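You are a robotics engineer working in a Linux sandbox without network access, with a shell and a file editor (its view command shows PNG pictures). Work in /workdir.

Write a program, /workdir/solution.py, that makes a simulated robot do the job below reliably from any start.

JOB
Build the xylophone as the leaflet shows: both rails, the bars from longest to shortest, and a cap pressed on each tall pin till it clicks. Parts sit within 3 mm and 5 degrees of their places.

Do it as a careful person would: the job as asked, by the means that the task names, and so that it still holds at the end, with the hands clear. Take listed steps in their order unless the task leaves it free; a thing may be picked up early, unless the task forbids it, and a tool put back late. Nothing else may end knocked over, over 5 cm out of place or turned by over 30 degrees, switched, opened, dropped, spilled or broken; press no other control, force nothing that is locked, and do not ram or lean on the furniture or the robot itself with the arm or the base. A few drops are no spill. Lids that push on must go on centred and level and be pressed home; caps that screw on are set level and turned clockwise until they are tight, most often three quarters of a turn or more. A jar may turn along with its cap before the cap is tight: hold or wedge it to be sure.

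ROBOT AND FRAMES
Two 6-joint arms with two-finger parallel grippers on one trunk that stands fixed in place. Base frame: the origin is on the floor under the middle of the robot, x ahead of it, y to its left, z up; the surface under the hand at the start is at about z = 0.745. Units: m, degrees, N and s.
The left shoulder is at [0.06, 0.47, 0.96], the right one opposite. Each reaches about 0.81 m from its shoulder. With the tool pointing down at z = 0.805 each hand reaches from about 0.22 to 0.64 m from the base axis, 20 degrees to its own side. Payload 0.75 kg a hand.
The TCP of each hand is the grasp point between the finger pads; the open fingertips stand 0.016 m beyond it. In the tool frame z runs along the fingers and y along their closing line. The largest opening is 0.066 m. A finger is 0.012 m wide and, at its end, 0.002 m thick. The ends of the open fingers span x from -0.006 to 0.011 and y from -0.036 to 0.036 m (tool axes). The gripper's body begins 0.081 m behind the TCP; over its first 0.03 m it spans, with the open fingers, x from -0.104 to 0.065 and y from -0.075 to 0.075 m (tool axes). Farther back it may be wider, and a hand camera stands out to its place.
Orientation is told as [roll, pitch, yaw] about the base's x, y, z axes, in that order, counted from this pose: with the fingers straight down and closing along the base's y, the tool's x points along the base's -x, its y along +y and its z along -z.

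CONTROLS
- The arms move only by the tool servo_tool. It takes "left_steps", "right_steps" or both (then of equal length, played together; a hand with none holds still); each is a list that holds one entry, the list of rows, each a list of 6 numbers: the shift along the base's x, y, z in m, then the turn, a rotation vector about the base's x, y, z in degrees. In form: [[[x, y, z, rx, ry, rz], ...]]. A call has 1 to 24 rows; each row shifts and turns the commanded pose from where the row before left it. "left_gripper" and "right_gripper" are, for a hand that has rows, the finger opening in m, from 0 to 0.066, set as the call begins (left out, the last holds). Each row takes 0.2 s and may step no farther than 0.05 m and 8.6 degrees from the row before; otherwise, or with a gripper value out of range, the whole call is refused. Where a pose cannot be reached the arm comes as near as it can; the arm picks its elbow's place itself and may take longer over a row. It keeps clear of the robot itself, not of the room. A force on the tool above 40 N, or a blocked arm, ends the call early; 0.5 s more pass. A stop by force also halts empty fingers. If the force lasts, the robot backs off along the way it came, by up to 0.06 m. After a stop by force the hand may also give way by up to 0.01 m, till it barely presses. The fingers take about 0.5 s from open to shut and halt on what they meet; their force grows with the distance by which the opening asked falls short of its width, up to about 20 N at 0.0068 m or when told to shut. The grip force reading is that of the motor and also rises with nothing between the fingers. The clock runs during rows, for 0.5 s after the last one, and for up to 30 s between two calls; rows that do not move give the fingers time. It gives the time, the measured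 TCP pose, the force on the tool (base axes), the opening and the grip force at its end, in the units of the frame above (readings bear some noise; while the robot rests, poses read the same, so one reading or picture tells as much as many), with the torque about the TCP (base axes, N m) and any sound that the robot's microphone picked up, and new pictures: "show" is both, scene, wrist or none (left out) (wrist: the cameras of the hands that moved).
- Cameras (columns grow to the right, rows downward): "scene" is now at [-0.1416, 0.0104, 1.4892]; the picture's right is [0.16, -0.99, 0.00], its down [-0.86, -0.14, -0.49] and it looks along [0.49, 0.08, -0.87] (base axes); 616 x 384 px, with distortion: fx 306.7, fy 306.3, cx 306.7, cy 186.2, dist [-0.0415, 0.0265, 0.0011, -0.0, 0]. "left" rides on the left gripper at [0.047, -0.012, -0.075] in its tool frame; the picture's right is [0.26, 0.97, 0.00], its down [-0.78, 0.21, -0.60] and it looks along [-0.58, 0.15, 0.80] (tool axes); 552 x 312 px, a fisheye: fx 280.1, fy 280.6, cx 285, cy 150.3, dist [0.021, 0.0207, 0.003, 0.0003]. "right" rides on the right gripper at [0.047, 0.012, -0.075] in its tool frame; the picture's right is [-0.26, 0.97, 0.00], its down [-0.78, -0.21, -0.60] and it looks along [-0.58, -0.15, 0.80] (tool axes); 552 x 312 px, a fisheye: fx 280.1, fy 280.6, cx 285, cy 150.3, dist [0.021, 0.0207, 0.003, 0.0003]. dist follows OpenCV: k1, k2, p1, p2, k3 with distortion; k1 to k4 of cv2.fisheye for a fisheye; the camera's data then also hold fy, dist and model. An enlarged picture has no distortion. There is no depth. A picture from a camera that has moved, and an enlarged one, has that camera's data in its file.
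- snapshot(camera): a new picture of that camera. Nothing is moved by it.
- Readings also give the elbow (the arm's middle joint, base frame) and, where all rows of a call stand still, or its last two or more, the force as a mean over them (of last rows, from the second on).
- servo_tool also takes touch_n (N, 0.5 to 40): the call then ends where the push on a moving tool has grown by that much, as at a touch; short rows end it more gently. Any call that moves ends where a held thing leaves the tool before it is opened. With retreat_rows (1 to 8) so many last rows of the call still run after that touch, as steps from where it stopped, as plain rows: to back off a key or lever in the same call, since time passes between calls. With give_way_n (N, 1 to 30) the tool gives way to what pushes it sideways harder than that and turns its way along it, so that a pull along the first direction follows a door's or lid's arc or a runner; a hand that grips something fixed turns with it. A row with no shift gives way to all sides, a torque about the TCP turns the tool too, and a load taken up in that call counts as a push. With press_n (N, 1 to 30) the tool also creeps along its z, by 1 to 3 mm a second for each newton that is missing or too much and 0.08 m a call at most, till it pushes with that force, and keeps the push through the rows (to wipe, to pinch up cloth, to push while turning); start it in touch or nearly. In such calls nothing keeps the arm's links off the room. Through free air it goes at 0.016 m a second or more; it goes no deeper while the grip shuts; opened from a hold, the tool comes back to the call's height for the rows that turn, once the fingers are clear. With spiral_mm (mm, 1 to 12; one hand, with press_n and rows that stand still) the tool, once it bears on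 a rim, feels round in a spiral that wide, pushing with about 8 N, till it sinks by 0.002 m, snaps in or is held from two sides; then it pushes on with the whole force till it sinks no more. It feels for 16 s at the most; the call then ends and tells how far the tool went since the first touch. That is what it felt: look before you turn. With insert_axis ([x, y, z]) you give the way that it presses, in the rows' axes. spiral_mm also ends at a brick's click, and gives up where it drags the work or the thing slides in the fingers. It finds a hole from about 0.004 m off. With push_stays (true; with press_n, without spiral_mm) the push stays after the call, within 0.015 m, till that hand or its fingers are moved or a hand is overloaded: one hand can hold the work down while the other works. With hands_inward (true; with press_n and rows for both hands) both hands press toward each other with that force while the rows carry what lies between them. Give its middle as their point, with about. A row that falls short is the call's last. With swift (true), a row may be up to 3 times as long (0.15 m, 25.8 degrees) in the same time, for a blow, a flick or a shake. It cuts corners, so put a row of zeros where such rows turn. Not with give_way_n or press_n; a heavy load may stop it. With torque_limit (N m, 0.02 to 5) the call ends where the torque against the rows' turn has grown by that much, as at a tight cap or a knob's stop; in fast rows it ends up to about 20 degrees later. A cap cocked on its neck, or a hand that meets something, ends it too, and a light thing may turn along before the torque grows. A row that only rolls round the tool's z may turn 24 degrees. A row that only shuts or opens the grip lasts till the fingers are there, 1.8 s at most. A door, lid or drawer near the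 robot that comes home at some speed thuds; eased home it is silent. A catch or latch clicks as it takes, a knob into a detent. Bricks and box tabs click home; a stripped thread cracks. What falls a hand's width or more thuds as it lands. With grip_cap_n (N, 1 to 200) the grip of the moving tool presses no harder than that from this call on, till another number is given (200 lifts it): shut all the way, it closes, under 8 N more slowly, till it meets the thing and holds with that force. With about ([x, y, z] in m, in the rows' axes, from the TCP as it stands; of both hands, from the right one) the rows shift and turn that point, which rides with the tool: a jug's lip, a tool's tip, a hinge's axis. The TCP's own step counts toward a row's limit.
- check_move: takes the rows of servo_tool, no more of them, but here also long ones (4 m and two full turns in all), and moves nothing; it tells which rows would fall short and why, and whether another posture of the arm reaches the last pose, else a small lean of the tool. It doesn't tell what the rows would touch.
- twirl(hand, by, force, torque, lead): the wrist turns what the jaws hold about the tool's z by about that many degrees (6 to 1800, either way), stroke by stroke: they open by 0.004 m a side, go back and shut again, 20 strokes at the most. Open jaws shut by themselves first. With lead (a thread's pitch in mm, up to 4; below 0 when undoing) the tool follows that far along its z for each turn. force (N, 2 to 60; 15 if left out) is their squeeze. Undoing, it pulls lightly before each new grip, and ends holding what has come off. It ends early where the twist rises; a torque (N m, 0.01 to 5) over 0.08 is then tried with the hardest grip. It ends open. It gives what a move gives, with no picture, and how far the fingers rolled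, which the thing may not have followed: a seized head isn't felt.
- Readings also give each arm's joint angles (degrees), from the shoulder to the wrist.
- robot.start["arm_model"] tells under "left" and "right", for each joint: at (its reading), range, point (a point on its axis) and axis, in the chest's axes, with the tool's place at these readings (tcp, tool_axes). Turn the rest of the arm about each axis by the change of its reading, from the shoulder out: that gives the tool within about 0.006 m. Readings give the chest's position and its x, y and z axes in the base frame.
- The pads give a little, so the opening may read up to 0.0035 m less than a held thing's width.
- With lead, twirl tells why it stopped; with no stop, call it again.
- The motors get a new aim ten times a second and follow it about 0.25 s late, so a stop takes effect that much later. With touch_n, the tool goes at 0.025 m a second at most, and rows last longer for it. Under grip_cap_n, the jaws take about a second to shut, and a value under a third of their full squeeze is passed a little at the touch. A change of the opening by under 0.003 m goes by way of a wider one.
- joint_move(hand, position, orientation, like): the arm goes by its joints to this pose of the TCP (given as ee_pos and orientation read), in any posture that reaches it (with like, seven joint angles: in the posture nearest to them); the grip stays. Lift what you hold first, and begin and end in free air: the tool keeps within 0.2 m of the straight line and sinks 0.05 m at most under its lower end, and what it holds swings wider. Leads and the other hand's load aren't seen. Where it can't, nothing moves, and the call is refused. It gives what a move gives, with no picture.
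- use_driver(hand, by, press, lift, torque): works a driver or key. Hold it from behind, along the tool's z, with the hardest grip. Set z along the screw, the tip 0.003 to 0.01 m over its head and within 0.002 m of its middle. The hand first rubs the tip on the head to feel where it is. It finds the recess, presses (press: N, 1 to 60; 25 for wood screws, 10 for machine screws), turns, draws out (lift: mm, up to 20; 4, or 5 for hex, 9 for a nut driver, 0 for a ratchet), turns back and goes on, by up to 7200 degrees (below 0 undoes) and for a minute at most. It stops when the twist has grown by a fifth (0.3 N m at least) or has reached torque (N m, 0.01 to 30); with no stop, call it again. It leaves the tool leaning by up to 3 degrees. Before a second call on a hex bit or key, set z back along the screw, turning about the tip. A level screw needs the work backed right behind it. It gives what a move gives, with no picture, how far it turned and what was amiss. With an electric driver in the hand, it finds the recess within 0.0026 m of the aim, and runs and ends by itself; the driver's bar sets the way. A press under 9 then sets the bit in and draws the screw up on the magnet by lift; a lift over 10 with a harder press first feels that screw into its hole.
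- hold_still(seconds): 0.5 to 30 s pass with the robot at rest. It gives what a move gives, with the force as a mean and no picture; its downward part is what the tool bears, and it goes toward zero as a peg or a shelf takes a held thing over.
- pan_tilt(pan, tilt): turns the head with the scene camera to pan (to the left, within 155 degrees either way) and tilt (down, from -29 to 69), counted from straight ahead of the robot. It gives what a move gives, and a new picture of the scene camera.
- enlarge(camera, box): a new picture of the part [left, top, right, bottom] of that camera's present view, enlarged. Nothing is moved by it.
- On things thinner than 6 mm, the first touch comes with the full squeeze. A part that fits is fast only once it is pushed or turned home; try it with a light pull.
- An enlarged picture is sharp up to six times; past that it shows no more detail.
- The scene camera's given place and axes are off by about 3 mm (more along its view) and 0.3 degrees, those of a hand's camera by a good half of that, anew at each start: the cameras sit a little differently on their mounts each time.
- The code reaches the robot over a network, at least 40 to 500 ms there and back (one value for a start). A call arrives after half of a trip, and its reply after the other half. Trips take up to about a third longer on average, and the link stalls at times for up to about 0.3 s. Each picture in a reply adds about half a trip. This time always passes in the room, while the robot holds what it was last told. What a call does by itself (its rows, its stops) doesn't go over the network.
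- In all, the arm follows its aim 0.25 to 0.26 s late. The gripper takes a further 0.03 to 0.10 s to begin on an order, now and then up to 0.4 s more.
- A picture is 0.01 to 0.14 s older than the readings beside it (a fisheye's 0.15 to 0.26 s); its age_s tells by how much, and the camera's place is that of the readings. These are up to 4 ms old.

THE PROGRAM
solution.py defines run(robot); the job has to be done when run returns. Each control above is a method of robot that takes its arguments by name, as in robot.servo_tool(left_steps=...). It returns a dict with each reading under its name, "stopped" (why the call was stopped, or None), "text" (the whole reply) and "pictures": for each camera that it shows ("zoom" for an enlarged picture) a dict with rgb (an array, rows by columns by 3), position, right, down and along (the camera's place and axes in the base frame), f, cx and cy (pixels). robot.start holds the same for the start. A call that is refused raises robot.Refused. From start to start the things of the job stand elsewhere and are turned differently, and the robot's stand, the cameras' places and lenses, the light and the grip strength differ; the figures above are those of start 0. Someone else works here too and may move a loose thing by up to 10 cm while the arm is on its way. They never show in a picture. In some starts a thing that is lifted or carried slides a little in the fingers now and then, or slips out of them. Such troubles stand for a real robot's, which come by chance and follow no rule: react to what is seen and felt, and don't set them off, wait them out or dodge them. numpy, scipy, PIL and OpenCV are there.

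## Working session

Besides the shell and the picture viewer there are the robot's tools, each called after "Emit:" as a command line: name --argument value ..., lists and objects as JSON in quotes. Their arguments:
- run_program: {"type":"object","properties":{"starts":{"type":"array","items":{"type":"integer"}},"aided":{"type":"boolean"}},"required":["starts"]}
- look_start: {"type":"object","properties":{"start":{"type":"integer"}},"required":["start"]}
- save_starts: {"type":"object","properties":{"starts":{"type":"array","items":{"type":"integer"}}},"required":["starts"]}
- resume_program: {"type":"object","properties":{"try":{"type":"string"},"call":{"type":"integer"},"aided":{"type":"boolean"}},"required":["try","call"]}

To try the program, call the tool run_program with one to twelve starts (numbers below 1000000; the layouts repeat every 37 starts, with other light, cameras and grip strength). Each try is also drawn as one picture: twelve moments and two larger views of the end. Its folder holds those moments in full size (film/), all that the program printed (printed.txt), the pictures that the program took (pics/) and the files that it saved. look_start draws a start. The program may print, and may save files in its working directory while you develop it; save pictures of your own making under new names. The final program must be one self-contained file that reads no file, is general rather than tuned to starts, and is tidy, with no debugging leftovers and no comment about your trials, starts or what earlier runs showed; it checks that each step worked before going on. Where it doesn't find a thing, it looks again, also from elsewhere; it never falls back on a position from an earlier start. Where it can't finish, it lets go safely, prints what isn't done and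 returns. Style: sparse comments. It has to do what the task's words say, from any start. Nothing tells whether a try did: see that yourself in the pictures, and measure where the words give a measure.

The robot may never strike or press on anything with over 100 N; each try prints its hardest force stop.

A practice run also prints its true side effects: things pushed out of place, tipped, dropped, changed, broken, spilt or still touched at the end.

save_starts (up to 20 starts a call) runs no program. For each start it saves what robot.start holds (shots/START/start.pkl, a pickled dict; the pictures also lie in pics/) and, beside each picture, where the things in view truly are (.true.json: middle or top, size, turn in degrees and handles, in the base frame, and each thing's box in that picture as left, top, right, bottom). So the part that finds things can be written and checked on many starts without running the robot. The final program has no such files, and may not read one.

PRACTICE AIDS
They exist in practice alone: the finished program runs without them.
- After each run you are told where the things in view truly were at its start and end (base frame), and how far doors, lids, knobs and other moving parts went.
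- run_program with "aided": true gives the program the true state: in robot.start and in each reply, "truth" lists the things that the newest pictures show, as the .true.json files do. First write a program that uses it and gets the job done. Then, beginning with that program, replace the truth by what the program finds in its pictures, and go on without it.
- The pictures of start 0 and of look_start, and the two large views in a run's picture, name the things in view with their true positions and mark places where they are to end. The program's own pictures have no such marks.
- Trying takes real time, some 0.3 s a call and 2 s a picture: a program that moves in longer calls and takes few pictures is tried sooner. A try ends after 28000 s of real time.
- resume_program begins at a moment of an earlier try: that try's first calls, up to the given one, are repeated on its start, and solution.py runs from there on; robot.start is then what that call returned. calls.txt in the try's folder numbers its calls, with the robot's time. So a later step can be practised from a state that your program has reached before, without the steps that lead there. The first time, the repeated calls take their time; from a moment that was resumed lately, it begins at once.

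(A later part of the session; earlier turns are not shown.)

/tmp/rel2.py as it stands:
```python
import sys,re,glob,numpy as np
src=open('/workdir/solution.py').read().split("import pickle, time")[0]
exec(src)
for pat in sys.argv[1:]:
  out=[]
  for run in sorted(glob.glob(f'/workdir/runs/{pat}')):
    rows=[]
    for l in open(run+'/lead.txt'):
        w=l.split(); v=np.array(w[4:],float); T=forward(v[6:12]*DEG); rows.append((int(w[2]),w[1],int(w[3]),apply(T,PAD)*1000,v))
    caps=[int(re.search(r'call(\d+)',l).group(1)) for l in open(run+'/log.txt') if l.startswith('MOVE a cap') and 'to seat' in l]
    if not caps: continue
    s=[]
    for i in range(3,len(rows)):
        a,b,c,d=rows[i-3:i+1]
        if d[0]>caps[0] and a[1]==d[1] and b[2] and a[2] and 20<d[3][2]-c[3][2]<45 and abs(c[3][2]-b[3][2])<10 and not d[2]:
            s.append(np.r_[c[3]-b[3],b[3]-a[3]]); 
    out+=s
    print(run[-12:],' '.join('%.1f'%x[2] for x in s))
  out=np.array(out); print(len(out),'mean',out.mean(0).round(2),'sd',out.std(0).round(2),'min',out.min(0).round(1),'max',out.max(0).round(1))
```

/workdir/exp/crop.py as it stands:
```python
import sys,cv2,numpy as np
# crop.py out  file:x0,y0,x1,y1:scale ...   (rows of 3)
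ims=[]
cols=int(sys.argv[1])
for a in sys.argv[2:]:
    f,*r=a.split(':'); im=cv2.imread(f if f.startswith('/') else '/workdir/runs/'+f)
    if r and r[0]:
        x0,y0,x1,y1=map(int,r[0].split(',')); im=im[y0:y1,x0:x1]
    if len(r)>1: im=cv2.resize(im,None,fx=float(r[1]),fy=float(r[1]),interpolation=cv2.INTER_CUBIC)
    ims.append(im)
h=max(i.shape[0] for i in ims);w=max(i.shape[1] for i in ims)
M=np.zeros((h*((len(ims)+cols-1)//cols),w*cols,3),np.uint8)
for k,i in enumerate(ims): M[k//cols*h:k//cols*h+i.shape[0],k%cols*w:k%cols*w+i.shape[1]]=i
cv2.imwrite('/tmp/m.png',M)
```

Emit:
run_program --starts '[49,53,55,77,119,124,149,151,154,159,164,165]'

```text
start 49: the program ran to its end; ended at 1146 s after 731 calls; force stops 0; side effects: none; picture: runs/037_start49/film.png
truly, at the start (base frame, m): xylophone base middle [0.522, 0.011, 0.772], turned -91.0 degrees; walnut pin rail middle [0.352, 0.014, 0.776], turned -91.0 degrees; maple pin rail middle [0.405, 0.013, 0.771], turned -91.0 degrees; longest padauk bar middle [0.587, 0.31, 0.762], turned -91.0 degrees; second padauk bar middle [0.473, 0.308, 0.762], turned -91.0 degrees; third padauk bar middle [0.53, 0.304, 0.762], turned -91.0 degrees; fourth padauk bar middle [0.416, 0.302, 0.762], turned -91.0 degrees; fifth padauk bar middle [0.52, -0.274, 0.762], turned -91.0 degrees; sixth padauk bar middle [0.406, -0.268, 0.762], turned -91.0 degrees; seventh padauk bar middle [0.626, -0.27, 0.761], turned 134.0 degrees; shortest padauk bar middle [0.462, -0.339, 0.762], turned 88.0 degrees; pin cap middle [0.296, 0.178, 0.763], turned -135.0 degrees; pin cap middle [0.313, 0.05, 0.763], turned -54.0 degrees; pin cap middle [0.33, 0.347, 0.763], turned -44.0 degrees; pin cap middle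 [0.46, -0.206, 0.763], turned -93.0 degrees; pin cap middle [0.292, -0.235, 0.763], turned 33.0 degrees
truly, at the end (base frame, m): xylophone base middle [0.52, 0.011, 0.772], turned -91.0 degrees; walnut pin rail middle [0.479, 0.012, 0.794], turned -88.0 degrees; maple pin rail middle [0.562, 0.011, 0.789], turned -94.0 degrees; longest padauk bar middle [0.522, 0.157, 0.8], turned -1.0 degrees; second padauk bar middle [0.522, 0.117, 0.8], turned 179.0 degrees; third padauk bar middle [0.521, 0.074, 0.8], turned -1.0 degrees; fourth padauk bar middle [0.52, 0.032, 0.8], turned 179.0 degrees; fifth padauk bar middle [0.52, -0.01, 0.8], turned -1.0 degrees; sixth padauk bar middle [0.519, -0.051, 0.8], turned -1.0 degrees; seventh padauk bar middle [0.519, -0.094, 0.8], turned 179.0 degrees; shortest padauk bar middle [0.518, -0.136, 0.8], turned 179.0 degrees; pin cap middle [0.476, 0.075, 0.813], turned 164.0 degrees; pin cap middle [0.473, 0.159, 0.813], turned 102.0 degrees; pin cap middle [0.478, 0.033, 0.813], turned -115.0 degrees; pin cap middle [0.475, 0.117, 0.813], turned -73.0 degrees; pin cap middle [0.484, -0.136, 0.813], turned -134.0 degrees
Looking again: the part slipped out of the fingers
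Looking again: bar 2 is not where it was
Looking again: a cap does not click onto its pin
The xylophone is built.

start 53: the program ran to its end; ended at 1003 s after 614 calls; force stops 0; side effects: none; picture: runs/037_start53/film.png
truly, at the start (base frame, m): xylophone base middle [0.535, 0.003, 0.772], turned -90.0 degrees; walnut pin rail middle [0.365, 0.004, 0.776], turned -90.0 degrees; maple pin rail middle [0.418, 0.003, 0.771], turned -90.0 degrees; longest padauk bar middle [0.346, 0.383, 0.762], turned 87.0 degrees; second padauk bar middle [0.483, 0.299, 0.762], turned -90.0 degrees; third padauk bar middle [0.599, 0.411, 0.76], turned -165.0 degrees; fourth padauk bar middle [0.426, 0.292, 0.762], turned -90.0 degrees; fifth padauk bar middle [0.537, -0.282, 0.762], turned -90.0 degrees; sixth padauk bar middle [0.291, -0.274, 0.759], turned -86.0 degrees; seventh padauk bar middle [0.637, -0.31, 0.762], turned -55.0 degrees; shortest padauk bar middle [0.48, -0.271, 0.762], turned -90.0 degrees; pin cap middle [0.639, 0.205, 0.763], turned -149.0 degrees; pin cap middle [0.609, 0.279, 0.763], turned 36.0 degrees; pin cap middle [0.265, 0.36, 0.752], turned -93.0 degrees; pin cap middle [0.414, 0.4, 0.763], turned -25.0 degrees; pin cap middle [0.317, 0.004, 0.763], turned 162.0 degrees
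truly, at the end (base frame, m): xylophone base middle [0.534, 0.002, 0.772], turned -91.0 degrees; walnut pin rail middle [0.492, 0.003, 0.794], turned -88.0 degrees; maple pin rail middle [0.575, 0.002, 0.789], turned -93.0 degrees; longest padauk bar middle [0.535, 0.15, 0.8], turned -1.0 degrees; second padauk bar middle [0.534, 0.107, 0.8], turned -1.0 degrees; third padauk bar middle [0.534, 0.066, 0.8], turned -1.0 degrees; fourth padauk bar middle [0.533, 0.024, 0.8], turned -1.0 degrees; fifth padauk bar middle [0.533, -0.018, 0.8], turned 179.0 degrees; sixth padauk bar middle [0.533, -0.061, 0.8], turned -1.0 degrees; seventh padauk bar middle [0.532, -0.102, 0.8], turned -1.0 degrees; shortest padauk bar middle [0.532, -0.144, 0.8], turned -180.0 degrees; pin cap middle [0.493, -0.018, 0.813], turned -158.0 degrees; pin cap middle [0.491, 0.024, 0.813], turned 36.0 degrees; pin cap middle [0.489, 0.066, 0.813], turned -143.0 degrees; pin cap middle [0.488, 0.108, 0.813], turned -56.0 degrees; pin cap middle [0.486, 0.15, 0.813], turned -68.0 degrees
The xylophone is built.

start 55: the program ran to its end; ended at 1029 s after 591 calls; force stops 0; side effects: none; picture: runs/037_start55/film.png
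truly, at the start (base frame, m): xylophone base middle [0.531, -0.032, 0.772], turned -88.0 degrees; walnut pin rail middle [0.361, -0.038, 0.776], turned -88.0 degrees; maple pin rail middle [0.414, -0.036, 0.771], turned -88.0 degrees; longest padauk bar middle [0.581, 0.27, 0.762], turned -88.0 degrees; second padauk bar middle [0.467, 0.262, 0.762], turned -88.0 degrees; third padauk bar middle [0.524, 0.261, 0.762], turned -88.0 degrees; fourth padauk bar middle [0.41, 0.253, 0.762], turned -88.0 degrees; fifth padauk bar middle [0.544, -0.317, 0.762], turned -88.0 degrees; sixth padauk bar middle [0.404, -0.415, 0.762], turned -12.0 degrees; seventh padauk bar middle [0.614, -0.349, 0.762], turned 115.0 degrees; shortest padauk bar middle [0.447, -0.287, 0.762], turned -152.0 degrees; pin cap middle [0.321, 0.101, 0.763], turned -98.0 degrees; pin cap middle [0.312, -0.046, 0.763], turned -87.0 degrees; pin cap middle [0.278, 0.17, 0.752], turned -45.0 degrees; pin cap middle [0.417, 0.408, 0.752], turned -5.0 degrees; pin cap middle [0.603, -0.242, 0.763], turned 72.0 degrees
truly, at the end (base frame, m): xylophone base middle [0.53, -0.032, 0.772], turned -89.0 degrees; walnut pin rail middle [0.488, -0.033, 0.794], turned -86.0 degrees; maple pin rail middle [0.571, -0.031, 0.789], turned -91.0 degrees; longest padauk bar middle [0.526, 0.114, 0.8], turned 1.0 degrees; second padauk bar middle [0.527, 0.073, 0.8], turned -179.0 degrees; third padauk bar middle [0.527, 0.031, 0.8], turned 1.0 degrees; fourth padauk bar middle [0.528, -0.01, 0.8], turned 2.0 degrees; fifth padauk bar middle [0.529, -0.053, 0.8], turned -178.0 degrees; sixth padauk bar middle [0.53, -0.095, 0.8], turned -179.0 degrees; seventh padauk bar middle [0.532, -0.137, 0.8], turned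 -179.0 degrees; shortest padauk bar middle [0.532, -0.179, 0.8], turned 1.0 degrees; pin cap middle [0.483, 0.03, 0.813], turned -156.0 degrees; pin cap middle [0.486, -0.012, 0.813], turned -110.0 degrees; pin cap middle [0.48, 0.072, 0.813], turned 137.0 degrees; pin cap middle [0.477, 0.114, 0.813], turned -24.0 degrees; pin cap middle [0.496, -0.138, 0.813], turned 74.0 degrees
Looking again: the fingers missed a cap
The xylophone is built.

start 77: the program ran to its end; ended at 1095 s after 650 calls; force stops 0; side effects: none; picture: runs/037_start77/film.png
truly, at the start (base frame, m): xylophone base middle [0.592, 0.022, 0.772], turned -91.0 degrees; walnut pin rail middle [0.422, 0.025, 0.776], turned -91.0 degrees; maple pin rail middle [0.475, 0.024, 0.771], turned -91.0 degrees; longest padauk bar middle [0.378, 0.38, 0.762], turned -109.0 degrees; second padauk bar middle [0.543, 0.32, 0.762], turned -91.0 degrees; third padauk bar middle [0.598, 0.363, 0.762], turned 88.0 degrees; fourth padauk bar middle [0.485, 0.313, 0.762], turned -91.0 degrees; fifth padauk bar middle [0.376, -0.354, 0.762], turned 104.0 degrees; sixth padauk bar middle [0.585, -0.388, 0.759], turned -11.0 degrees; seventh padauk bar middle [0.717, -0.258, 0.759], turned 17.0 degrees; shortest padauk bar middle [0.523, -0.271, 0.762], turned 118.0 degrees; pin cap middle [0.339, -0.045, 0.752], turned 1.0 degrees; pin cap middle [0.506, 0.414, 0.763], turned 164.0 degrees; pin cap middle [0.699, 0.284, 0.763], turned 27.0 degrees; pin cap middle [0.376, 0.112, 0.763], turned 21.0 degrees; pin cap middle [0.445, -0.256, 0.763], turned 97.0 degrees
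truly, at the end (base frame, m): xylophone base middle [0.566, 0.019, 0.772], turned -85.0 degrees; walnut pin rail middle [0.525, 0.016, 0.794], turned -82.0 degrees; maple pin rail middle [0.608, 0.023, 0.789], turned -88.0 degrees; longest padauk bar middle [0.552, 0.166, 0.8], turned 5.0 degrees; second padauk bar middle [0.556, 0.124, 0.8], turned 5.0 degrees; third padauk bar middle [0.56, 0.082, 0.8], turned -175.0 degrees; fourth padauk bar middle [0.564, 0.04, 0.8], turned 5.0 degrees; fifth padauk bar middle [0.567, -0.001, 0.8], turned 5.0 degrees; sixth padauk bar middle [0.571, -0.043, 0.8], turned 5.0 degrees; seventh padauk bar middle [0.575, -0.085, 0.8], turned 6.0 degrees; shortest padauk bar middle [0.579, -0.127, 0.8], turned 5.0 degrees; pin cap middle [0.522, 0.036, 0.813], turned 15.0 degrees; pin cap middle [0.504, 0.161, 0.813], turned 100.0 degrees; pin cap middle [0.51, 0.12, 0.813], turned 62.0 degrees; pin cap middle [0.516, 0.078, 0.813], turned -54.0 degrees; pin cap middle [0.54, -0.089, 0.813], turned 32.0 degrees
Looking again: the part slipped out of the fingers
The xylophone is built.

start 119: the program ran to its end; ended at 1268 s after 717 calls; force stops 0; side effects: none; picture: runs/037_start119/film.png
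truly, at the start (base frame, m): xylophone base middle [0.535, 0.03, 0.772], turned -90.0 degrees; walnut pin rail middle [0.349, 0.038, 0.776], turned 90.0 degrees; maple pin rail middle [0.418, 0.03, 0.771], turned -90.0 degrees; longest padauk bar middle [0.595, 0.33, 0.762], turned -90.0 degrees; second padauk bar middle [0.428, 0.448, 0.757], turned 8.0 degrees; third padauk bar middle [0.538, 0.323, 0.762], turned -90.0 degrees; fourth padauk bar middle [0.424, 0.319, 0.762], turned -90.0 degrees; fifth padauk bar middle [0.545, -0.353, 0.762], turned 3.0 degrees; sixth padauk bar middle [0.367, -0.213, 0.762], turned 76.0 degrees; seventh padauk bar middle [0.546, -0.224, 0.762], turned -162.0 degrees; shortest padauk bar middle [0.296, -0.247, 0.761], turned -98.0 degrees; pin cap middle [0.479, 0.246, 0.763], turned 97.0 degrees; pin cap middle [0.317, 0.018, 0.763], turned -72.0 degrees; pin cap middle [0.285, 0.23, 0.752], turned -118.0 degrees; pin cap middle [0.315, 0.29, 0.763], turned -106.0 degrees; pin cap middle [0.655, -0.237, 0.752], turned 165.0 degrees
truly, at the end (base frame, m): xylophone base middle [0.535, 0.03, 0.772], turned -90.0 degrees; walnut pin rail middle [0.493, 0.03, 0.794], turned 93.0 degrees; maple pin rail middle [0.576, 0.03, 0.789], turned -93.0 degrees; longest padauk bar middle [0.535, 0.176, 0.8], turned 0.0 degrees; second padauk bar middle [0.535, 0.135, 0.8], turned -180.0 degrees; third padauk bar middle [0.535, 0.093, 0.8], turned 0.0 degrees; fourth padauk bar middle [0.535, 0.05, 0.8], turned 0.0 degrees; fifth padauk bar middle [0.534, 0.008, 0.8], turned 0.0 degrees; sixth padauk bar middle [0.534, -0.033, 0.8], turned -180.0 degrees; seventh padauk bar middle [0.534, -0.076, 0.8], turned -179.0 degrees; shortest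 padauk bar middle [0.533, -0.118, 0.8], turned -1.0 degrees; pin cap middle [0.488, 0.135, 0.813], turned 87.0 degrees; pin cap middle [0.494, 0.009, 0.813], turned -143.0 degrees; pin cap middle [0.49, 0.093, 0.813], turned 61.0 degrees; pin cap middle [0.486, 0.177, 0.813], turned -166.0 degrees; pin cap middle [0.495, -0.033, 0.813], turned 165.0 degrees
Looking again: the fingers missed a cap
The xylophone is built.

start 124: the program ran to its end; ended at 1092 s after 587 calls; force stops 0; side effects: none; picture: runs/037_start124/film.png
truly, at the start (base frame, m): xylophone base middle [0.485, 0.08, 0.772], turned -90.0 degrees; walnut pin rail middle [0.315, 0.08, 0.776], turned -90.0 degrees; maple pin rail middle [0.368, 0.08, 0.771], turned -90.0 degrees; longest padauk bar middle [0.545, 0.38, 0.762], turned -90.0 degrees; second padauk bar middle [0.431, 0.376, 0.762], turned -90.0 degrees; third padauk bar middle [0.587, 0.303, 0.762], turned 89.0 degrees; fourth padauk bar middle [0.297, 0.437, 0.762], turned -89.0 degrees; fifth padauk bar middle [0.665, -0.249, 0.751], turned -112.0 degrees; sixth padauk bar middle [0.374, -0.202, 0.762], turned -90.0 degrees; seventh padauk bar middle [0.48, -0.202, 0.762], turned 24.0 degrees; shortest padauk bar middle [0.462, -0.306, 0.762], turned -175.0 degrees; pin cap middle [0.282, 0.139, 0.763], turned -127.0 degrees; pin cap middle [0.39, 0.489, 0.752], turned 83.0 degrees; pin cap middle [0.323, 0.312, 0.763], turned -41.0 degrees; pin cap middle [0.611, 0.423, 0.752], turned -100.0 degrees; pin cap middle [0.296, -0.298, 0.763], turned -78.0 degrees
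truly, at the end (base frame, m): xylophone base middle [0.485, 0.08, 0.772], turned -90.0 degrees; walnut pin rail middle [0.443, 0.081, 0.794], turned -87.0 degrees; maple pin rail middle [0.526, 0.081, 0.789], turned -93.0 degrees; longest padauk bar middle [0.485, 0.228, 0.8], turned -1.0 degrees; second padauk bar middle [0.485, 0.186, 0.8], turned 0.0 degrees; third padauk bar middle [0.485, 0.144, 0.8], turned 0.0 degrees; fourth padauk bar middle [0.485, 0.102, 0.8], turned 180.0 degrees; fifth padauk bar middle [0.485, 0.06, 0.8], turned 180.0 degrees; sixth padauk bar middle [0.485, 0.018, 0.8], turned 180.0 degrees; seventh padauk bar middle [0.485, -0.024, 0.8], turned 0.0 degrees; shortest padauk bar middle [0.485, -0.067, 0.8], turned 0.0 degrees; pin cap middle [0.444, 0.06, 0.813], turned 143.0 degrees; pin cap middle [0.438, 0.186, 0.813], turned 175.0 degrees; pin cap middle [0.442, 0.102, 0.813], turned -101.0 degrees; pin cap middle [0.44, 0.144, 0.813], turned -2.0 degrees; pin cap middle [0.448, -0.024, 0.813], turned -166.0 degrees
The xylophone is built.

start 149: the program ran to its end; ended at 1222 s after 708 calls; force stops 0; side effects: none; picture: runs/037_start149/film.png
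truly, at the start (base frame, m): xylophone base middle [0.585, 0.13, 0.772], turned -90.0 degrees; walnut pin rail middle [0.419, 0.101, 0.776], turned -86.0 degrees; maple pin rail middle [0.324, 0.131, 0.754], turned -89.0 degrees; longest padauk bar middle [0.665, 0.426, 0.762], turned 77.0 degrees; second padauk bar middle [0.531, 0.426, 0.762], turned -90.0 degrees; third padauk bar middle [0.588, 0.423, 0.762], turned -90.0 degrees; fourth padauk bar middle [0.44, 0.542, 0.76], turned 122.0 degrees; fifth padauk bar middle [0.599, -0.173, 0.762], turned 97.0 degrees; sixth padauk bar middle [0.474, -0.152, 0.762], turned -90.0 degrees; seventh padauk bar middle [0.652, -0.169, 0.762], turned -94.0 degrees; shortest padauk bar middle [0.531, -0.144, 0.762], turned -90.0 degrees; pin cap middle [0.718, 0.224, 0.752], turned 91.0 degrees; pin cap middle [0.433, 0.309, 0.763], turned 11.0 degrees; pin cap middle [0.367, 0.529, 0.763], turned 28.0 degrees; pin cap middle [0.515, -0.291, 0.752], turned 47.0 degrees; pin cap middle [0.423, -0.194, 0.763], turned -26.0 degrees
truly, at the end (base frame, m): xylophone base middle [0.584, 0.13, 0.772], turned -90.0 degrees; walnut pin rail middle [0.543, 0.131, 0.794], turned -87.0 degrees; maple pin rail middle [0.625, 0.13, 0.789], turned -93.0 degrees; longest padauk bar middle [0.584, 0.277, 0.8], turned -1.0 degrees; second padauk bar middle [0.584, 0.235, 0.8], turned 0.0 degrees; third padauk bar middle [0.584, 0.194, 0.8], turned 0.0 degrees; fourth padauk bar middle [0.585, 0.151, 0.8], turned 180.0 degrees; fifth padauk bar middle [0.584, 0.11, 0.8], turned 180.0 degrees; sixth padauk bar middle [0.584, 0.068, 0.8], turned -1.0 degrees; seventh padauk bar middle [0.584, 0.025, 0.8], turned -180.0 degrees; shortest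 padauk bar middle [0.584, -0.016, 0.8], turned 180.0 degrees; pin cap middle [0.544, 0.11, 0.813], turned -170.0 degrees; pin cap middle [0.542, 0.152, 0.813], turned -9.0 degrees; pin cap middle [0.54, 0.194, 0.813], turned 68.0 degrees; pin cap middle [0.538, 0.236, 0.813], turned 105.0 degrees; pin cap middle [0.551, -0.016, 0.813], turned 8.0 degrees
Looking again: the fingers are stopped on their way down
The xylophone is built.

start 151: the program ran to its end; ended at 1282 s after 662 calls; force stops 0; side effects: none; picture: runs/037_start151/film.png
truly, at the start (base frame, m): xylophone base middle [0.592, 0.022, 0.772], turned -91.0 degrees; walnut pin rail middle [0.422, 0.025, 0.776], turned -91.0 degrees; maple pin rail middle [0.475, 0.024, 0.771], turned -91.0 degrees; longest padauk bar middle [0.378, 0.38, 0.762], turned -109.0 degrees; second padauk bar middle [0.543, 0.32, 0.762], turned -91.0 degrees; third padauk bar middle [0.598, 0.363, 0.762], turned 88.0 degrees; fourth padauk bar middle [0.485, 0.313, 0.762], turned -91.0 degrees; fifth padauk bar middle [0.376, -0.354, 0.762], turned 104.0 degrees; sixth padauk bar middle [0.585, -0.388, 0.759], turned -11.0 degrees; seventh padauk bar middle [0.717, -0.258, 0.759], turned 17.0 degrees; shortest padauk bar middle [0.523, -0.271, 0.762], turned 118.0 degrees; pin cap middle [0.339, -0.045, 0.752], turned 1.0 degrees; pin cap middle [0.506, 0.414, 0.763], turned 164.0 degrees; pin cap middle [0.376, 0.112, 0.763], turned 21.0 degrees; pin cap middle [0.445, -0.256, 0.763], turned 97.0 degrees; pin cap middle [0.465, -0.37, 0.763], turned -59.0 degrees
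truly, at the end (base frame, m): xylophone base middle [0.571, 0.027, 0.772], turned -86.0 degrees; walnut pin rail middle [0.53, 0.024, 0.794], turned -83.0 degrees; maple pin rail middle [0.612, 0.03, 0.789], turned -89.0 degrees; longest padauk bar middle [0.56, 0.173, 0.8], turned -176.0 degrees; second padauk bar middle [0.563, 0.131, 0.8], turned -176.0 degrees; third padauk bar middle [0.566, 0.089, 0.8], turned -176.0 degrees; fourth padauk bar middle [0.569, 0.048, 0.8], turned 4.0 degrees; fifth padauk bar middle [0.572, 0.007, 0.8], turned 4.0 degrees; sixth padauk bar middle [0.575, -0.035, 0.8], turned 4.0 degrees; seventh padauk bar middle [0.577, -0.077, 0.8], turned 4.0 degrees; shortest padauk bar middle [0.58, -0.119, 0.8], turned 4.0 degrees; pin cap middle [0.542, -0.08, 0.813], turned -151.0 degrees; pin cap middle [0.512, 0.171, 0.813], turned 138.0 degrees; pin cap middle [0.517, 0.129, 0.813], turned 32.0 degrees; pin cap middle [0.522, 0.087, 0.813], turned -6.0 degrees; pin cap middle [0.537, -0.038, 0.813], turned -155.0 degrees
Looking again: a cap is not where it was
The xylophone is built.

start 154: the program ran to its end; ended at 1046 s after 660 calls; force stops 3, the hardest at 40 N; side effects: none; picture: runs/037_start154/film.png
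truly, at the start (base frame, m): xylophone base middle [0.534, 0.004, 0.772], turned -92.0 degrees; walnut pin rail middle [0.364, 0.01, 0.776], turned -92.0 degrees; maple pin rail middle [0.417, 0.008, 0.771], turned -92.0 degrees; longest padauk bar middle [0.604, 0.302, 0.762], turned -92.0 degrees; second padauk bar middle [0.49, 0.302, 0.762], turned -92.0 degrees; third padauk bar middle [0.549, 0.36, 0.762], turned -93.0 degrees; fourth padauk bar middle [0.433, 0.296, 0.762], turned -92.0 degrees; fifth padauk bar middle [0.536, -0.297, 0.762], turned 158.0 degrees; sixth padauk bar middle [0.296, -0.33, 0.762], turned -79.0 degrees; seventh padauk bar middle [0.65, -0.318, 0.756], turned -100.0 degrees; shortest padauk bar middle [0.465, -0.402, 0.758], turned -2.0 degrees; pin cap middle [0.289, 0.074, 0.752], turned 90.0 degrees; pin cap middle [0.405, 0.445, 0.752], turned -98.0 degrees; pin cap middle [0.332, 0.365, 0.763], turned 147.0 degrees; pin cap middle [0.315, 0.034, 0.763], turned -70.0 degrees; pin cap middle [0.282, -0.195, 0.752], turned -4.0 degrees
truly, at the end (base frame, m): xylophone base middle [0.433, 0.089, 0.772], turned -70.0 degrees; walnut pin rail middle [0.394, 0.074, 0.794], turned -67.0 degrees; maple pin rail middle [0.472, 0.104, 0.789], turned -72.0 degrees; longest padauk bar middle [0.382, 0.22, 0.806], turned 14.0 degrees; second padauk bar middle [0.396, 0.187, 0.8], turned 21.0 degrees; third padauk bar middle [0.411, 0.148, 0.8], turned 21.0 degrees; fourth padauk bar middle [0.425, 0.109, 0.8], turned 22.0 degrees; fifth padauk bar middle [0.435, 0.076, 0.806], turned -148.0 degrees; sixth padauk bar middle [0.442, 0.045, 0.812], turned -130.0 degrees; seventh padauk bar middle [0.469, -0.009, 0.801], turned -159.0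 degrees; shortest padauk bar middle [0.484, -0.048, 0.801], turned 22.0 degrees; pin cap middle [0.289, 0.074, 0.752], turned 90.0 degrees; pin cap middle [0.368, -0.011, 0.763], turned 99.0 degrees; pin cap middle [0.632, 0.091, 0.763], turned 44.0 degrees; pin cap middle [0.315, 0.034, 0.763], turned -70.0 degrees; pin cap middle [0.335, 0.209, 0.814], turned -131.0 degrees
Looking again: the fingers missed bar 7
Looking again: the base is not where it was
Looking again: a cap does not get down to the mat
Looking again: a cap does not get down to the mat
Looking again: the base is not in sight
Looking again: the base is not in sight
Looking again: the base is not in sight
Looking again: the base is not in sight
Looking again: the base is not in sight
Not fitted: 6 of the caps

start 159: the program ran to its end; ended at 1428 s after 680 calls; force stops 0; side effects: none; picture: runs/037_start159/film.png
truly, at the start (base frame, m): xylophone base middle [0.555, -0.026, 0.772], turned -96.0 degrees; walnut pin rail middle [0.365, -0.02, 0.776], turned -90.0 degrees; maple pin rail middle [0.418, -0.02, 0.771], turned -90.0 degrees; longest padauk bar middle [0.292, 0.228, 0.758], turned 90.0 degrees; second padauk bar middle [0.481, 0.276, 0.762], turned -90.0 degrees; third padauk bar middle [0.551, 0.308, 0.762], turned 87.0 degrees; fourth padauk bar middle [0.357, 0.261, 0.762], turned 89.0 degrees; fifth padauk bar middle [0.538, -0.305, 0.762], turned -90.0 degrees; sixth padauk bar middle [0.457, -0.445, 0.751], turned -3.0 degrees; seventh padauk bar middle [0.584, -0.335, 0.762], turned -84.0 degrees; shortest padauk bar middle [0.426, -0.264, 0.762], turned 92.0 degrees; pin cap middle [0.306, -0.013, 0.763], turned -41.0 degrees; pin cap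 middle [0.479, 0.429, 0.752], turned -148.0 degrees; pin cap middle [0.382, 0.377, 0.763], turned -14.0 degrees; pin cap middle [0.611, 0.292, 0.763], turned -105.0 degrees; pin cap middle [0.336, -0.314, 0.763], turned -83.0 degrees
truly, at the end (base frame, m): xylophone base middle [0.554, -0.026, 0.772], turned -96.0 degrees; walnut pin rail middle [0.513, -0.022, 0.794], turned -93.0 degrees; maple pin rail middle [0.596, -0.031, 0.789], turned -99.0 degrees; longest padauk bar middle [0.57, 0.119, 0.8], turned -6.0 degrees; second padauk bar middle [0.566, 0.077, 0.8], turned 174.0 degrees; third padauk bar middle [0.561, 0.036, 0.8], turned 174.0 degrees; fourth padauk bar middle [0.556, -0.006, 0.8], turned 174.0 degrees; fifth padauk bar middle [0.552, -0.047, 0.8], turned 174.0 degrees; sixth padauk bar middle [0.547, -0.09, 0.8], turned 174.0 degrees; seventh padauk bar middle [0.543, -0.13, 0.8], turned 174.0 degrees; shortest padauk bar middle [0.538, -0.173, 0.8], turned -6.0 degrees; pin cap middle [0.514, -0.001, 0.813], turned -108.0 degrees; pin cap middle [0.519, 0.083, 0.813], turned -167.0 degrees; pin cap middle [0.517, 0.041, 0.813], turned -60.0 degrees; pin cap middle [0.522, 0.125, 0.813], turned -151.0 degrees; pin cap middle [0.507, -0.127, 0.813], turned -159.0 degrees
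Looking again: the fingers missed bar 1
Looking again: the fingers missed bar 1
Looking again: the fingers are stopped on their way down
The xylophone is built.

start 164: the program ran to its end; ended at 978 s after 649 calls; force stops 0; side effects: none; picture: runs/037_start164/film.png
truly, at the start (base frame, m): xylophone base middle [0.535, 0.003, 0.772], turned -90.0 degrees; walnut pin rail middle [0.365, 0.004, 0.776], turned -90.0 degrees; maple pin rail middle [0.418, 0.003, 0.771], turned -90.0 degrees; longest padauk bar middle [0.346, 0.383, 0.762], turned 87.0 degrees; second padauk bar middle [0.483, 0.299, 0.762], turned -90.0 degrees; third padauk bar middle [0.599, 0.411, 0.76], turned -165.0 degrees; fourth padauk bar middle [0.426, 0.292, 0.762], turned -90.0 degrees; fifth padauk bar middle [0.537, -0.282, 0.762], turned -90.0 degrees; sixth padauk bar middle [0.291, -0.274, 0.759], turned -86.0 degrees; seventh padauk bar middle [0.637, -0.31, 0.762], turned -55.0 degrees; shortest padauk bar middle [0.48, -0.271, 0.762], turned -90.0 degrees; pin cap middle [0.639, 0.205, 0.763], turned -149.0 degrees; pin cap middle [0.609, 0.279, 0.763], turned 36.0 degrees; pin cap middle [0.265, 0.36, 0.752], turned -93.0 degrees; pin cap middle [0.414, 0.4, 0.763], turned -25.0 degrees; pin cap middle [0.317, 0.004, 0.763], turned 162.0 degrees
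truly, at the end (base frame, m): xylophone base middle [0.535, 0.003, 0.772], turned -90.0 degrees; walnut pin rail middle [0.493, 0.003, 0.794], turned -88.0 degrees; maple pin rail middle [0.576, 0.003, 0.789], turned -93.0 degrees; longest padauk bar middle [0.535, 0.15, 0.8], turned 180.0 degrees; second padauk bar middle [0.535, 0.107, 0.8], turned 0.0 degrees; third padauk bar middle [0.535, 0.066, 0.8], turned 0.0 degrees; fourth padauk bar middle [0.535, 0.024, 0.8], turned 0.0 degrees; fifth padauk bar middle [0.534, -0.018, 0.8], turned -180.0 degrees; sixth padauk bar middle [0.534, -0.06, 0.8], turned -180.0 degrees; seventh padauk bar middle [0.535, -0.102, 0.8], turned 0.0 degrees; shortest padauk bar middle [0.534, -0.144, 0.8], turned 0.0 degrees; pin cap middle [0.494, -0.018, 0.813], turned -158.0 degrees; pin cap middle [0.493, 0.024, 0.813], turned 37.0 degrees; pin cap middle [0.491, 0.066, 0.813], turned 98.0 degrees; pin cap middle [0.489, 0.108, 0.813], turned -13.0 degrees; pin cap middle [0.496, -0.06, 0.813], turned 2.0 degrees
Looking again: the part slipped out of the fingers
Looking again: the fingers missed bar 6
Looking again: the part slipped out of the fingers
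The xylophone is built.

start 165: the program ran to its end; ended at 1184 s after 693 calls; force stops 0; side effects: none; picture: runs/037_start165/film.png
truly, at the start (base frame, m): xylophone base middle [0.535, -0.02, 0.772], turned -90.0 degrees; walnut pin rail middle [0.365, -0.02, 0.776], turned -90.0 degrees; maple pin rail middle [0.418, -0.02, 0.771], turned -90.0 degrees; longest padauk bar middle [0.602, 0.323, 0.762], turned 92.0 degrees; second padauk bar middle [0.481, 0.276, 0.762], turned -90.0 degrees; third padauk bar middle [0.294, 0.388, 0.758], turned -99.0 degrees; fourth padauk bar middle [0.424, 0.269, 0.762], turned -90.0 degrees; fifth padauk bar middle [0.538, -0.305, 0.762], turned -90.0 degrees; sixth padauk bar middle [0.424, -0.302, 0.762], turned -90.0 degrees; seventh padauk bar middle [0.382, -0.434, 0.759], turned -165.0 degrees; shortest padauk bar middle [0.481, -0.294, 0.762], turned -90.0 degrees; pin cap middle [0.67, 0.12, 0.752], turned 37.0 degrees; pin cap middle [0.291, 0.126, 0.752], turned 51.0 degrees; pin cap middle [0.331, 0.242, 0.763], turned 165.0 degrees; pin cap middle [0.517, -0.412, 0.763], turned 46.0 degrees; pin cap middle [0.309, -0.302, 0.763], turned -84.0 degrees
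truly, at the end (base frame, m): xylophone base middle [0.534, -0.021, 0.772], turned -90.0 degrees; walnut pin rail middle [0.492, -0.02, 0.794], turned -87.0 degrees; maple pin rail middle [0.576, -0.021, 0.789], turned -93.0 degrees; longest padauk bar middle [0.535, 0.127, 0.8], turned 180.0 degrees; second padauk bar middle [0.534, 0.085, 0.8], turned 0.0 degrees; third padauk bar middle [0.534, 0.042, 0.8], turned 0.0 degrees; fourth padauk bar middle [0.534, 0.0, 0.8], turned 0.0 degrees; fifth padauk bar middle [0.534, -0.041, 0.8], turned -179.0 degrees; sixth padauk bar middle [0.534, -0.083, 0.8], turned -180.0 degrees; seventh padauk bar middle [0.534, -0.125, 0.8], turned -1.0 degrees; shortest padauk bar middle [0.534, -0.168, 0.8], turned 180.0 degrees; pin cap middle [0.491, 0.001, 0.813], turned -91.0 degrees; pin cap middle [0.486, 0.127, 0.813], turned -136.0 degrees; pin cap middle [0.49, 0.043, 0.813], turned -14.0 degrees; pin cap middle [0.488, 0.085, 0.813], turned 2.0 degrees; pin cap middle [0.499, -0.167, 0.813], turned -26.0 degrees
Looking again: the fingers are stopped on their way down
Looking again: the fingers are stopped on their way down
The xylophone is built.
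```

```bash
cd /workdir; cp solution.py /tmp/sol037.py; grep -B22 -A22 "the base is not where it was" runs/037_start154/log.txt | cut -c1-170; python3 /tmp/rel2.py '037*'; grep -c pop runs/037*/log.txt
```

```text
  felt [2.1 -2.6 12.8] [-2.7 -0.3 11.9]
  base others 0.68 0.69
base 0.76 316 0.62 bla:0.81 bra:0.36 hol:1.00 map:0.47 red:0.78 wal:0.60 woo:1.00 [0.4 0.5 0.1 0.1 0.1 -0.3]
  pic 138 base
  misses [1.6 -3.0 12.7]
  base shift 3.00
MOVE a cap left from 0.491,0.117,0.806 t0 to seat u-2 z10 l30 c8 gap26 call585 t968
travel left 5 [-3.2 2.3 1.0 -0.2 -0.2 0.5]
orient 0.75 395 [0.3 -0.7 0.6 -0.3 -0.3 0.0] True
  cap [85.7] tilt 0.00 level 806.00 3.06
sight a cap 0.87 39 0.21 bla:0.87 [-2.3 0.4 -0.2 0.0 0.0 0.0]
  pic 139 sight a cap
  down -0.80 [2.2 -1.4 4.3]
  at grip 0.93 [0.4 -0.8 -0.6 0.2 -0.0 -0.0]
  gripped 13.20 [0.5 -0.5 -0.4 0.2 -0.0 -0.0]
held 0.55 18 0.35 bla:0.55 [0.2 -0.4 0.0 -0.0 -0.0 -0.0] gap 13.10
  pic 140 held
   !!  pop, thud []
travel left 7 [-6.4 20.0 -3.3 -2.7 0.8 1.4]
  base others 0.02 0.05
base 0.02 8 0.62 bla:0.00 hol:0.00 map:0.00 red:0.02 wal:0.11 woo:0.00 [1.4 -0.3 0.0 -0.0 -0.0 0.0]
  pic 141 base
TROUBLE the base is not where it was
   !!  pop []
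   !! left hand): the force on the tool passed its limit at 40 N (th None []
  cut short
travel left 20 [-7.7 -12.7 -2.1 1.9 -0.1 -0.8]
   !! left hand): the force on the tool passed its limit at 40 N (th pop []
  put down [14.2 -12.6 13.6 -0.2 -1.1 -1.8]
TROUBLE a cap does not get down to the mat
travel left 4 [-16.7 -5.5 6.3 0.5 -1.4 -1.1]
   !! (left hand): the force on the tool passed its limit at 40 N (t None []
  put down [15.1 -5.5 15.7 1.5 -1.1 -2.0]
TROUBLE a cap does not get down to the mat
travel left 24 [1.3 0.9 1.3 0.2 0.2 -0.2]
TROUBLE the base is not in sight
TROUBLE the base is not in sight
TROUBLE the base is not in sight
TROUBLE the base is not in sight
TROUBLE the base is not in sight
FAILED ['6 of the caps']
END calls 660 clock 1045.00 real 2481.31 cpu 162.21
037_start119 -0.3 -0.9 -0.6 -0.6 -7.0 0.3 -0.8 -0.4 -0.4 -0.6
037_start124 -0.4 0.2 -0.0 -0.9 -0.3 0.6 -0.2 0.4
037_start149 -0.5 -0.1 -0.1 0.7 -0.2 -0.0 0.2 -0.3
037_start151 -0.5 0.5 -0.2 -0.1 -0.1 -0.2 0.2 -2.6
037_start154 0.2 0.2 -1.4 -0.5 -0.8 -9.4
037_start159 0.3 -0.5 -1.1 -0.4 0.1 -1.6 -0.9 -0.4
037_start164 -0.1 0.3 0.0 -0.1 0.7 -0.8 1.8 0.8
037_start165 0.4 0.2 -0.2 0.0 -0.0 0.1 -0.1 -0.1
/037_start49 -0.2 -1.1 0.1 -0.5 -1.1 -0.5 -0.1 0.2
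/037_start53 -0.6 -0.3 0.3 -0.3 0.0 -0.1 -0.8 -0.2
/037_start55 -0.3 0.3 -0.1 0.2 -0.7 0.7 0.1 0.1
/037_start77 -0.5 -0.5 -1.2 0.2 -0.5 0.1 0.2 -0.2
96 mean [-0.18  0.   -0.37  0.    0.01  0.09] sd [0.67 0.81 1.28 0.23 0.23 0.22] min [-2.5 -1.8 -9.4 -0.5 -0.9 -0.4] max [2.2 3.9 1.8 0.7 0.5 0.9]
runs/037_start119/log.txt:2
runs/037_start124/log.txt:0
runs/037_start149/log.txt:0
runs/037_start151/log.txt:0
runs/037_start154/log.txt:4
runs/037_start159/log.txt:0
runs/037_start164/log.txt:0
runs/037_start165/log.txt:0
runs/037_start49/log.txt:0
runs/037_start53/log.txt:0
runs/037_start55/log.txt:0
runs/037_start77/log.txt:0
```

```bash
cd /workdir; grep -B42 "call585 t968" runs/037_start154/log.txt | cut -c1-170 | head -38; echo; grep -B14 -A16 "pop" runs/037_start119/log.txt | cut -c1-150 | grep -v "pic "; python3 exp/crop.py 3 037_start154/d13{5,6,7,8,9}.jpg 037_start154/d140.jpg
```

```text
  in seat cap 0.00
  in seat cap 0.00
  in seat cap 0.00
  in seat bar 1 0.91 0.95 90 1.05
  in seat bar 2 0.91 0.96 88 0.61
  in seat bar 3 1.00 0.95 84 0.60
  in seat bar 4 0.98 0.94 80 0.25
  in seat bar 5 0.96 0.90 74 0.49
  in seat bar 6 0.94 0.91 72 0.90
  in seat bar 7 0.91 0.92 70 0.67
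  in seat bar 8 0.93 0.88 64 0.85
survey 4 loose; 8 caps []
  pic 133 survey
MOVE a cap left from 0.331,0.371,0.756 t0 to seat u-2 z10 l30 c8 gap26 call557 t910
travel left 21 [-0.7 0.2 -0.2 -0.2 -0.1 -0.3]
orient 0.97 74 [-1.3 -0.8 0.0 0.2 -0.1 -0.1] True
  cap [97.5] tilt 0.00 level 756.00 2.75
sight a cap 1.00 46 0.31 bla:1.00 [1.0 -0.1 -0.2 0.0 0.0 -0.0]
  pic 134 sight a cap
  down 0.79 [-4.0 3.2 3.8]
  at grip 0.60 [0.4 -0.2 0.4 -0.0 -0.0 -0.1]
  gripped 13.10 [0.0 0.1 0.1 -0.1 0.1 -0.3]
held 0.73 24 0.66 bla:0.73 [-0.1 -0.3 0.0 0.0 0.0 -0.0] gap 13.10
  pic 135 held
travel left 12 [-0.3 -1.0 -1.8 0.4 0.4 0.0]
base 0.76 296 0.59 bla:0.32 bra:0.24 hol:1.00 map:0.50 red:0.82 wal:0.50 woo:0.92 [-0.4 -0.1 -0.8 0.1 0.1 -0.0]
  pic 136 base
  misses [15.4 -0.9 18.4]
held 0.88 30 0.66 bla:0.88 [-0.1 -0.0 0.0 0.0 0.1 -0.0] gap 13.10
  pin 0.00 0 9.00 [0.0 0.0 0.0 0.0 0.0 0.0]
  pic 137 pin
  hover 1.54 [-0.3 -0.1 15.0]
   !!  snap []
  hover 2.49 [1.8 -1.0 13.8]
  thread [3.3 -1.9 13.3]
  stir [1.5 -1.9 13.3] [9.3 -6.8 5.8]
  felt [2.1 -2.6 12.8] [-2.7 -0.3 11.9]
  base others 0.68 0.69

travel right 45 [-0.7 1.7 1.2 -0.2 -0.1 -0.1]
base 0.70 208 0.44 bra:0.47 hol:0.75 map:0.17 red:0.75 wal:0.33 woo:0.89 [0.8 0.6 1.0 -0.1 0.0 -0.2]
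  misses [13.2 1.1 19.4]
held 0.51 18 0.11 bla:0.51 [0.2 0.3 0.0 -0.0 0.0 0.0] gap 13.00
  pin 0.47 8 0.54 [0.0 -0.1 0.0 0.0 0.0 0.0]
  hover 0.39 [0.1 0.4 12.0]
  hover 0.63 [0.1 0.4 12.0]
  thread [-0.8 0.8 3.7]
  press 10 [-1.3 -0.8 -1.8] [-3.5 -3.5 8.8]
  press 14 [-1.8 -1.0 -1.8] [11.7 12.6 5.6]
   !!  snap []
  press 18 [-1.8 -0.7 -2.7] [-1.8 -3.3 14.1]
   !!  pop []
  base shift 2.39
travel right 26 [-1.4 -1.5 -0.7 0.5 -0.1 -0.0]
  in seat bar 1 1.00 0.97 92 1.22
  in seat bar 2 1.00 0.97 89 1.47
  in seat bar 3 1.00 0.98 86 1.10
  in seat bar 4 1.00 0.98 83 0.94
  in seat bar 5 0.98 0.99 80 1.30
  in seat bar 6 0.96 0.94 73 1.73
  in seat bar 7 0.98 0.92 69 2.10
  in seat bar 8 0.89 0.90 65 1.31
survey 8 loose; 8 caps []
MOVE a cap left from 0.317,0.293,0.756 t0 to seat u-2 z10 l30 c0 gap26 call420 t760
travel left 24 [-0.4 -0.9 -0.7 -0.1 0.1 0.2]
orient 0.94 118 [-1.5 -0.2 0.5 -0.3 0.3 -0.2] True
  cap [99.1] tilt 0.00 level 756.00 0.60
--
travel right 42 [-5.3 1.9 3.2 -0.4 -0.4 -0.6]
base 0.67 234 0.48 bla:0.61 bra:1.00 gre:0.00 hol:0.83 map:0.18 red:0.68 wal:0.33 woo:1.00 [-0.5 0.3 0.9 0.0 -0.0 0.0]
  misses [17.6 1.5 23.6]
held 0.67 24 0.49 bla:0.67 [-0.2 -0.1 0.0 -0.0 0.0 -0.0] gap 13.10
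  pin 0.71 12 0.49 [-0.6 -0.0 0.0 0.0 0.0 0.0]
  hover 0.83 [-0.8 0.2 12.3]
  hover 0.33 [0.2 0.3 10.9]
  thread [1.5 1.0 4.7]
  press 10 [0.0 -0.1 -1.0] [-1.2 -1.5 8.9]
   !!  snap []
  press 14 [-0.1 -0.1 -1.9] [1.1 -2.7 9.1]
   !!  pop []
   !!  snap []
  base shift 1.55
travel right 26 [-0.8 -0.6 -1.4 0.2 0.1 -0.2]
  in seat cap 0.00
  in seat cap 0.00
  in seat cap 0.00
  in seat cap 0.00
  in seat bar 1 0.91 0.97 92 0.44
  in seat bar 2 0.89 0.97 89 0.78
  in seat bar 3 0.93 0.98 86 1.38
  in seat bar 4 1.00 0.98 83 0.61
  in seat bar 5 0.98 0.99 81 1.65
  in seat bar 6 0.96 0.95 74 1.82
  in seat bar 7 0.91 0.92 69 2.43
  in seat bar 8 0.80 0.92 66 0.90
survey 4 loose; 8 caps []
```

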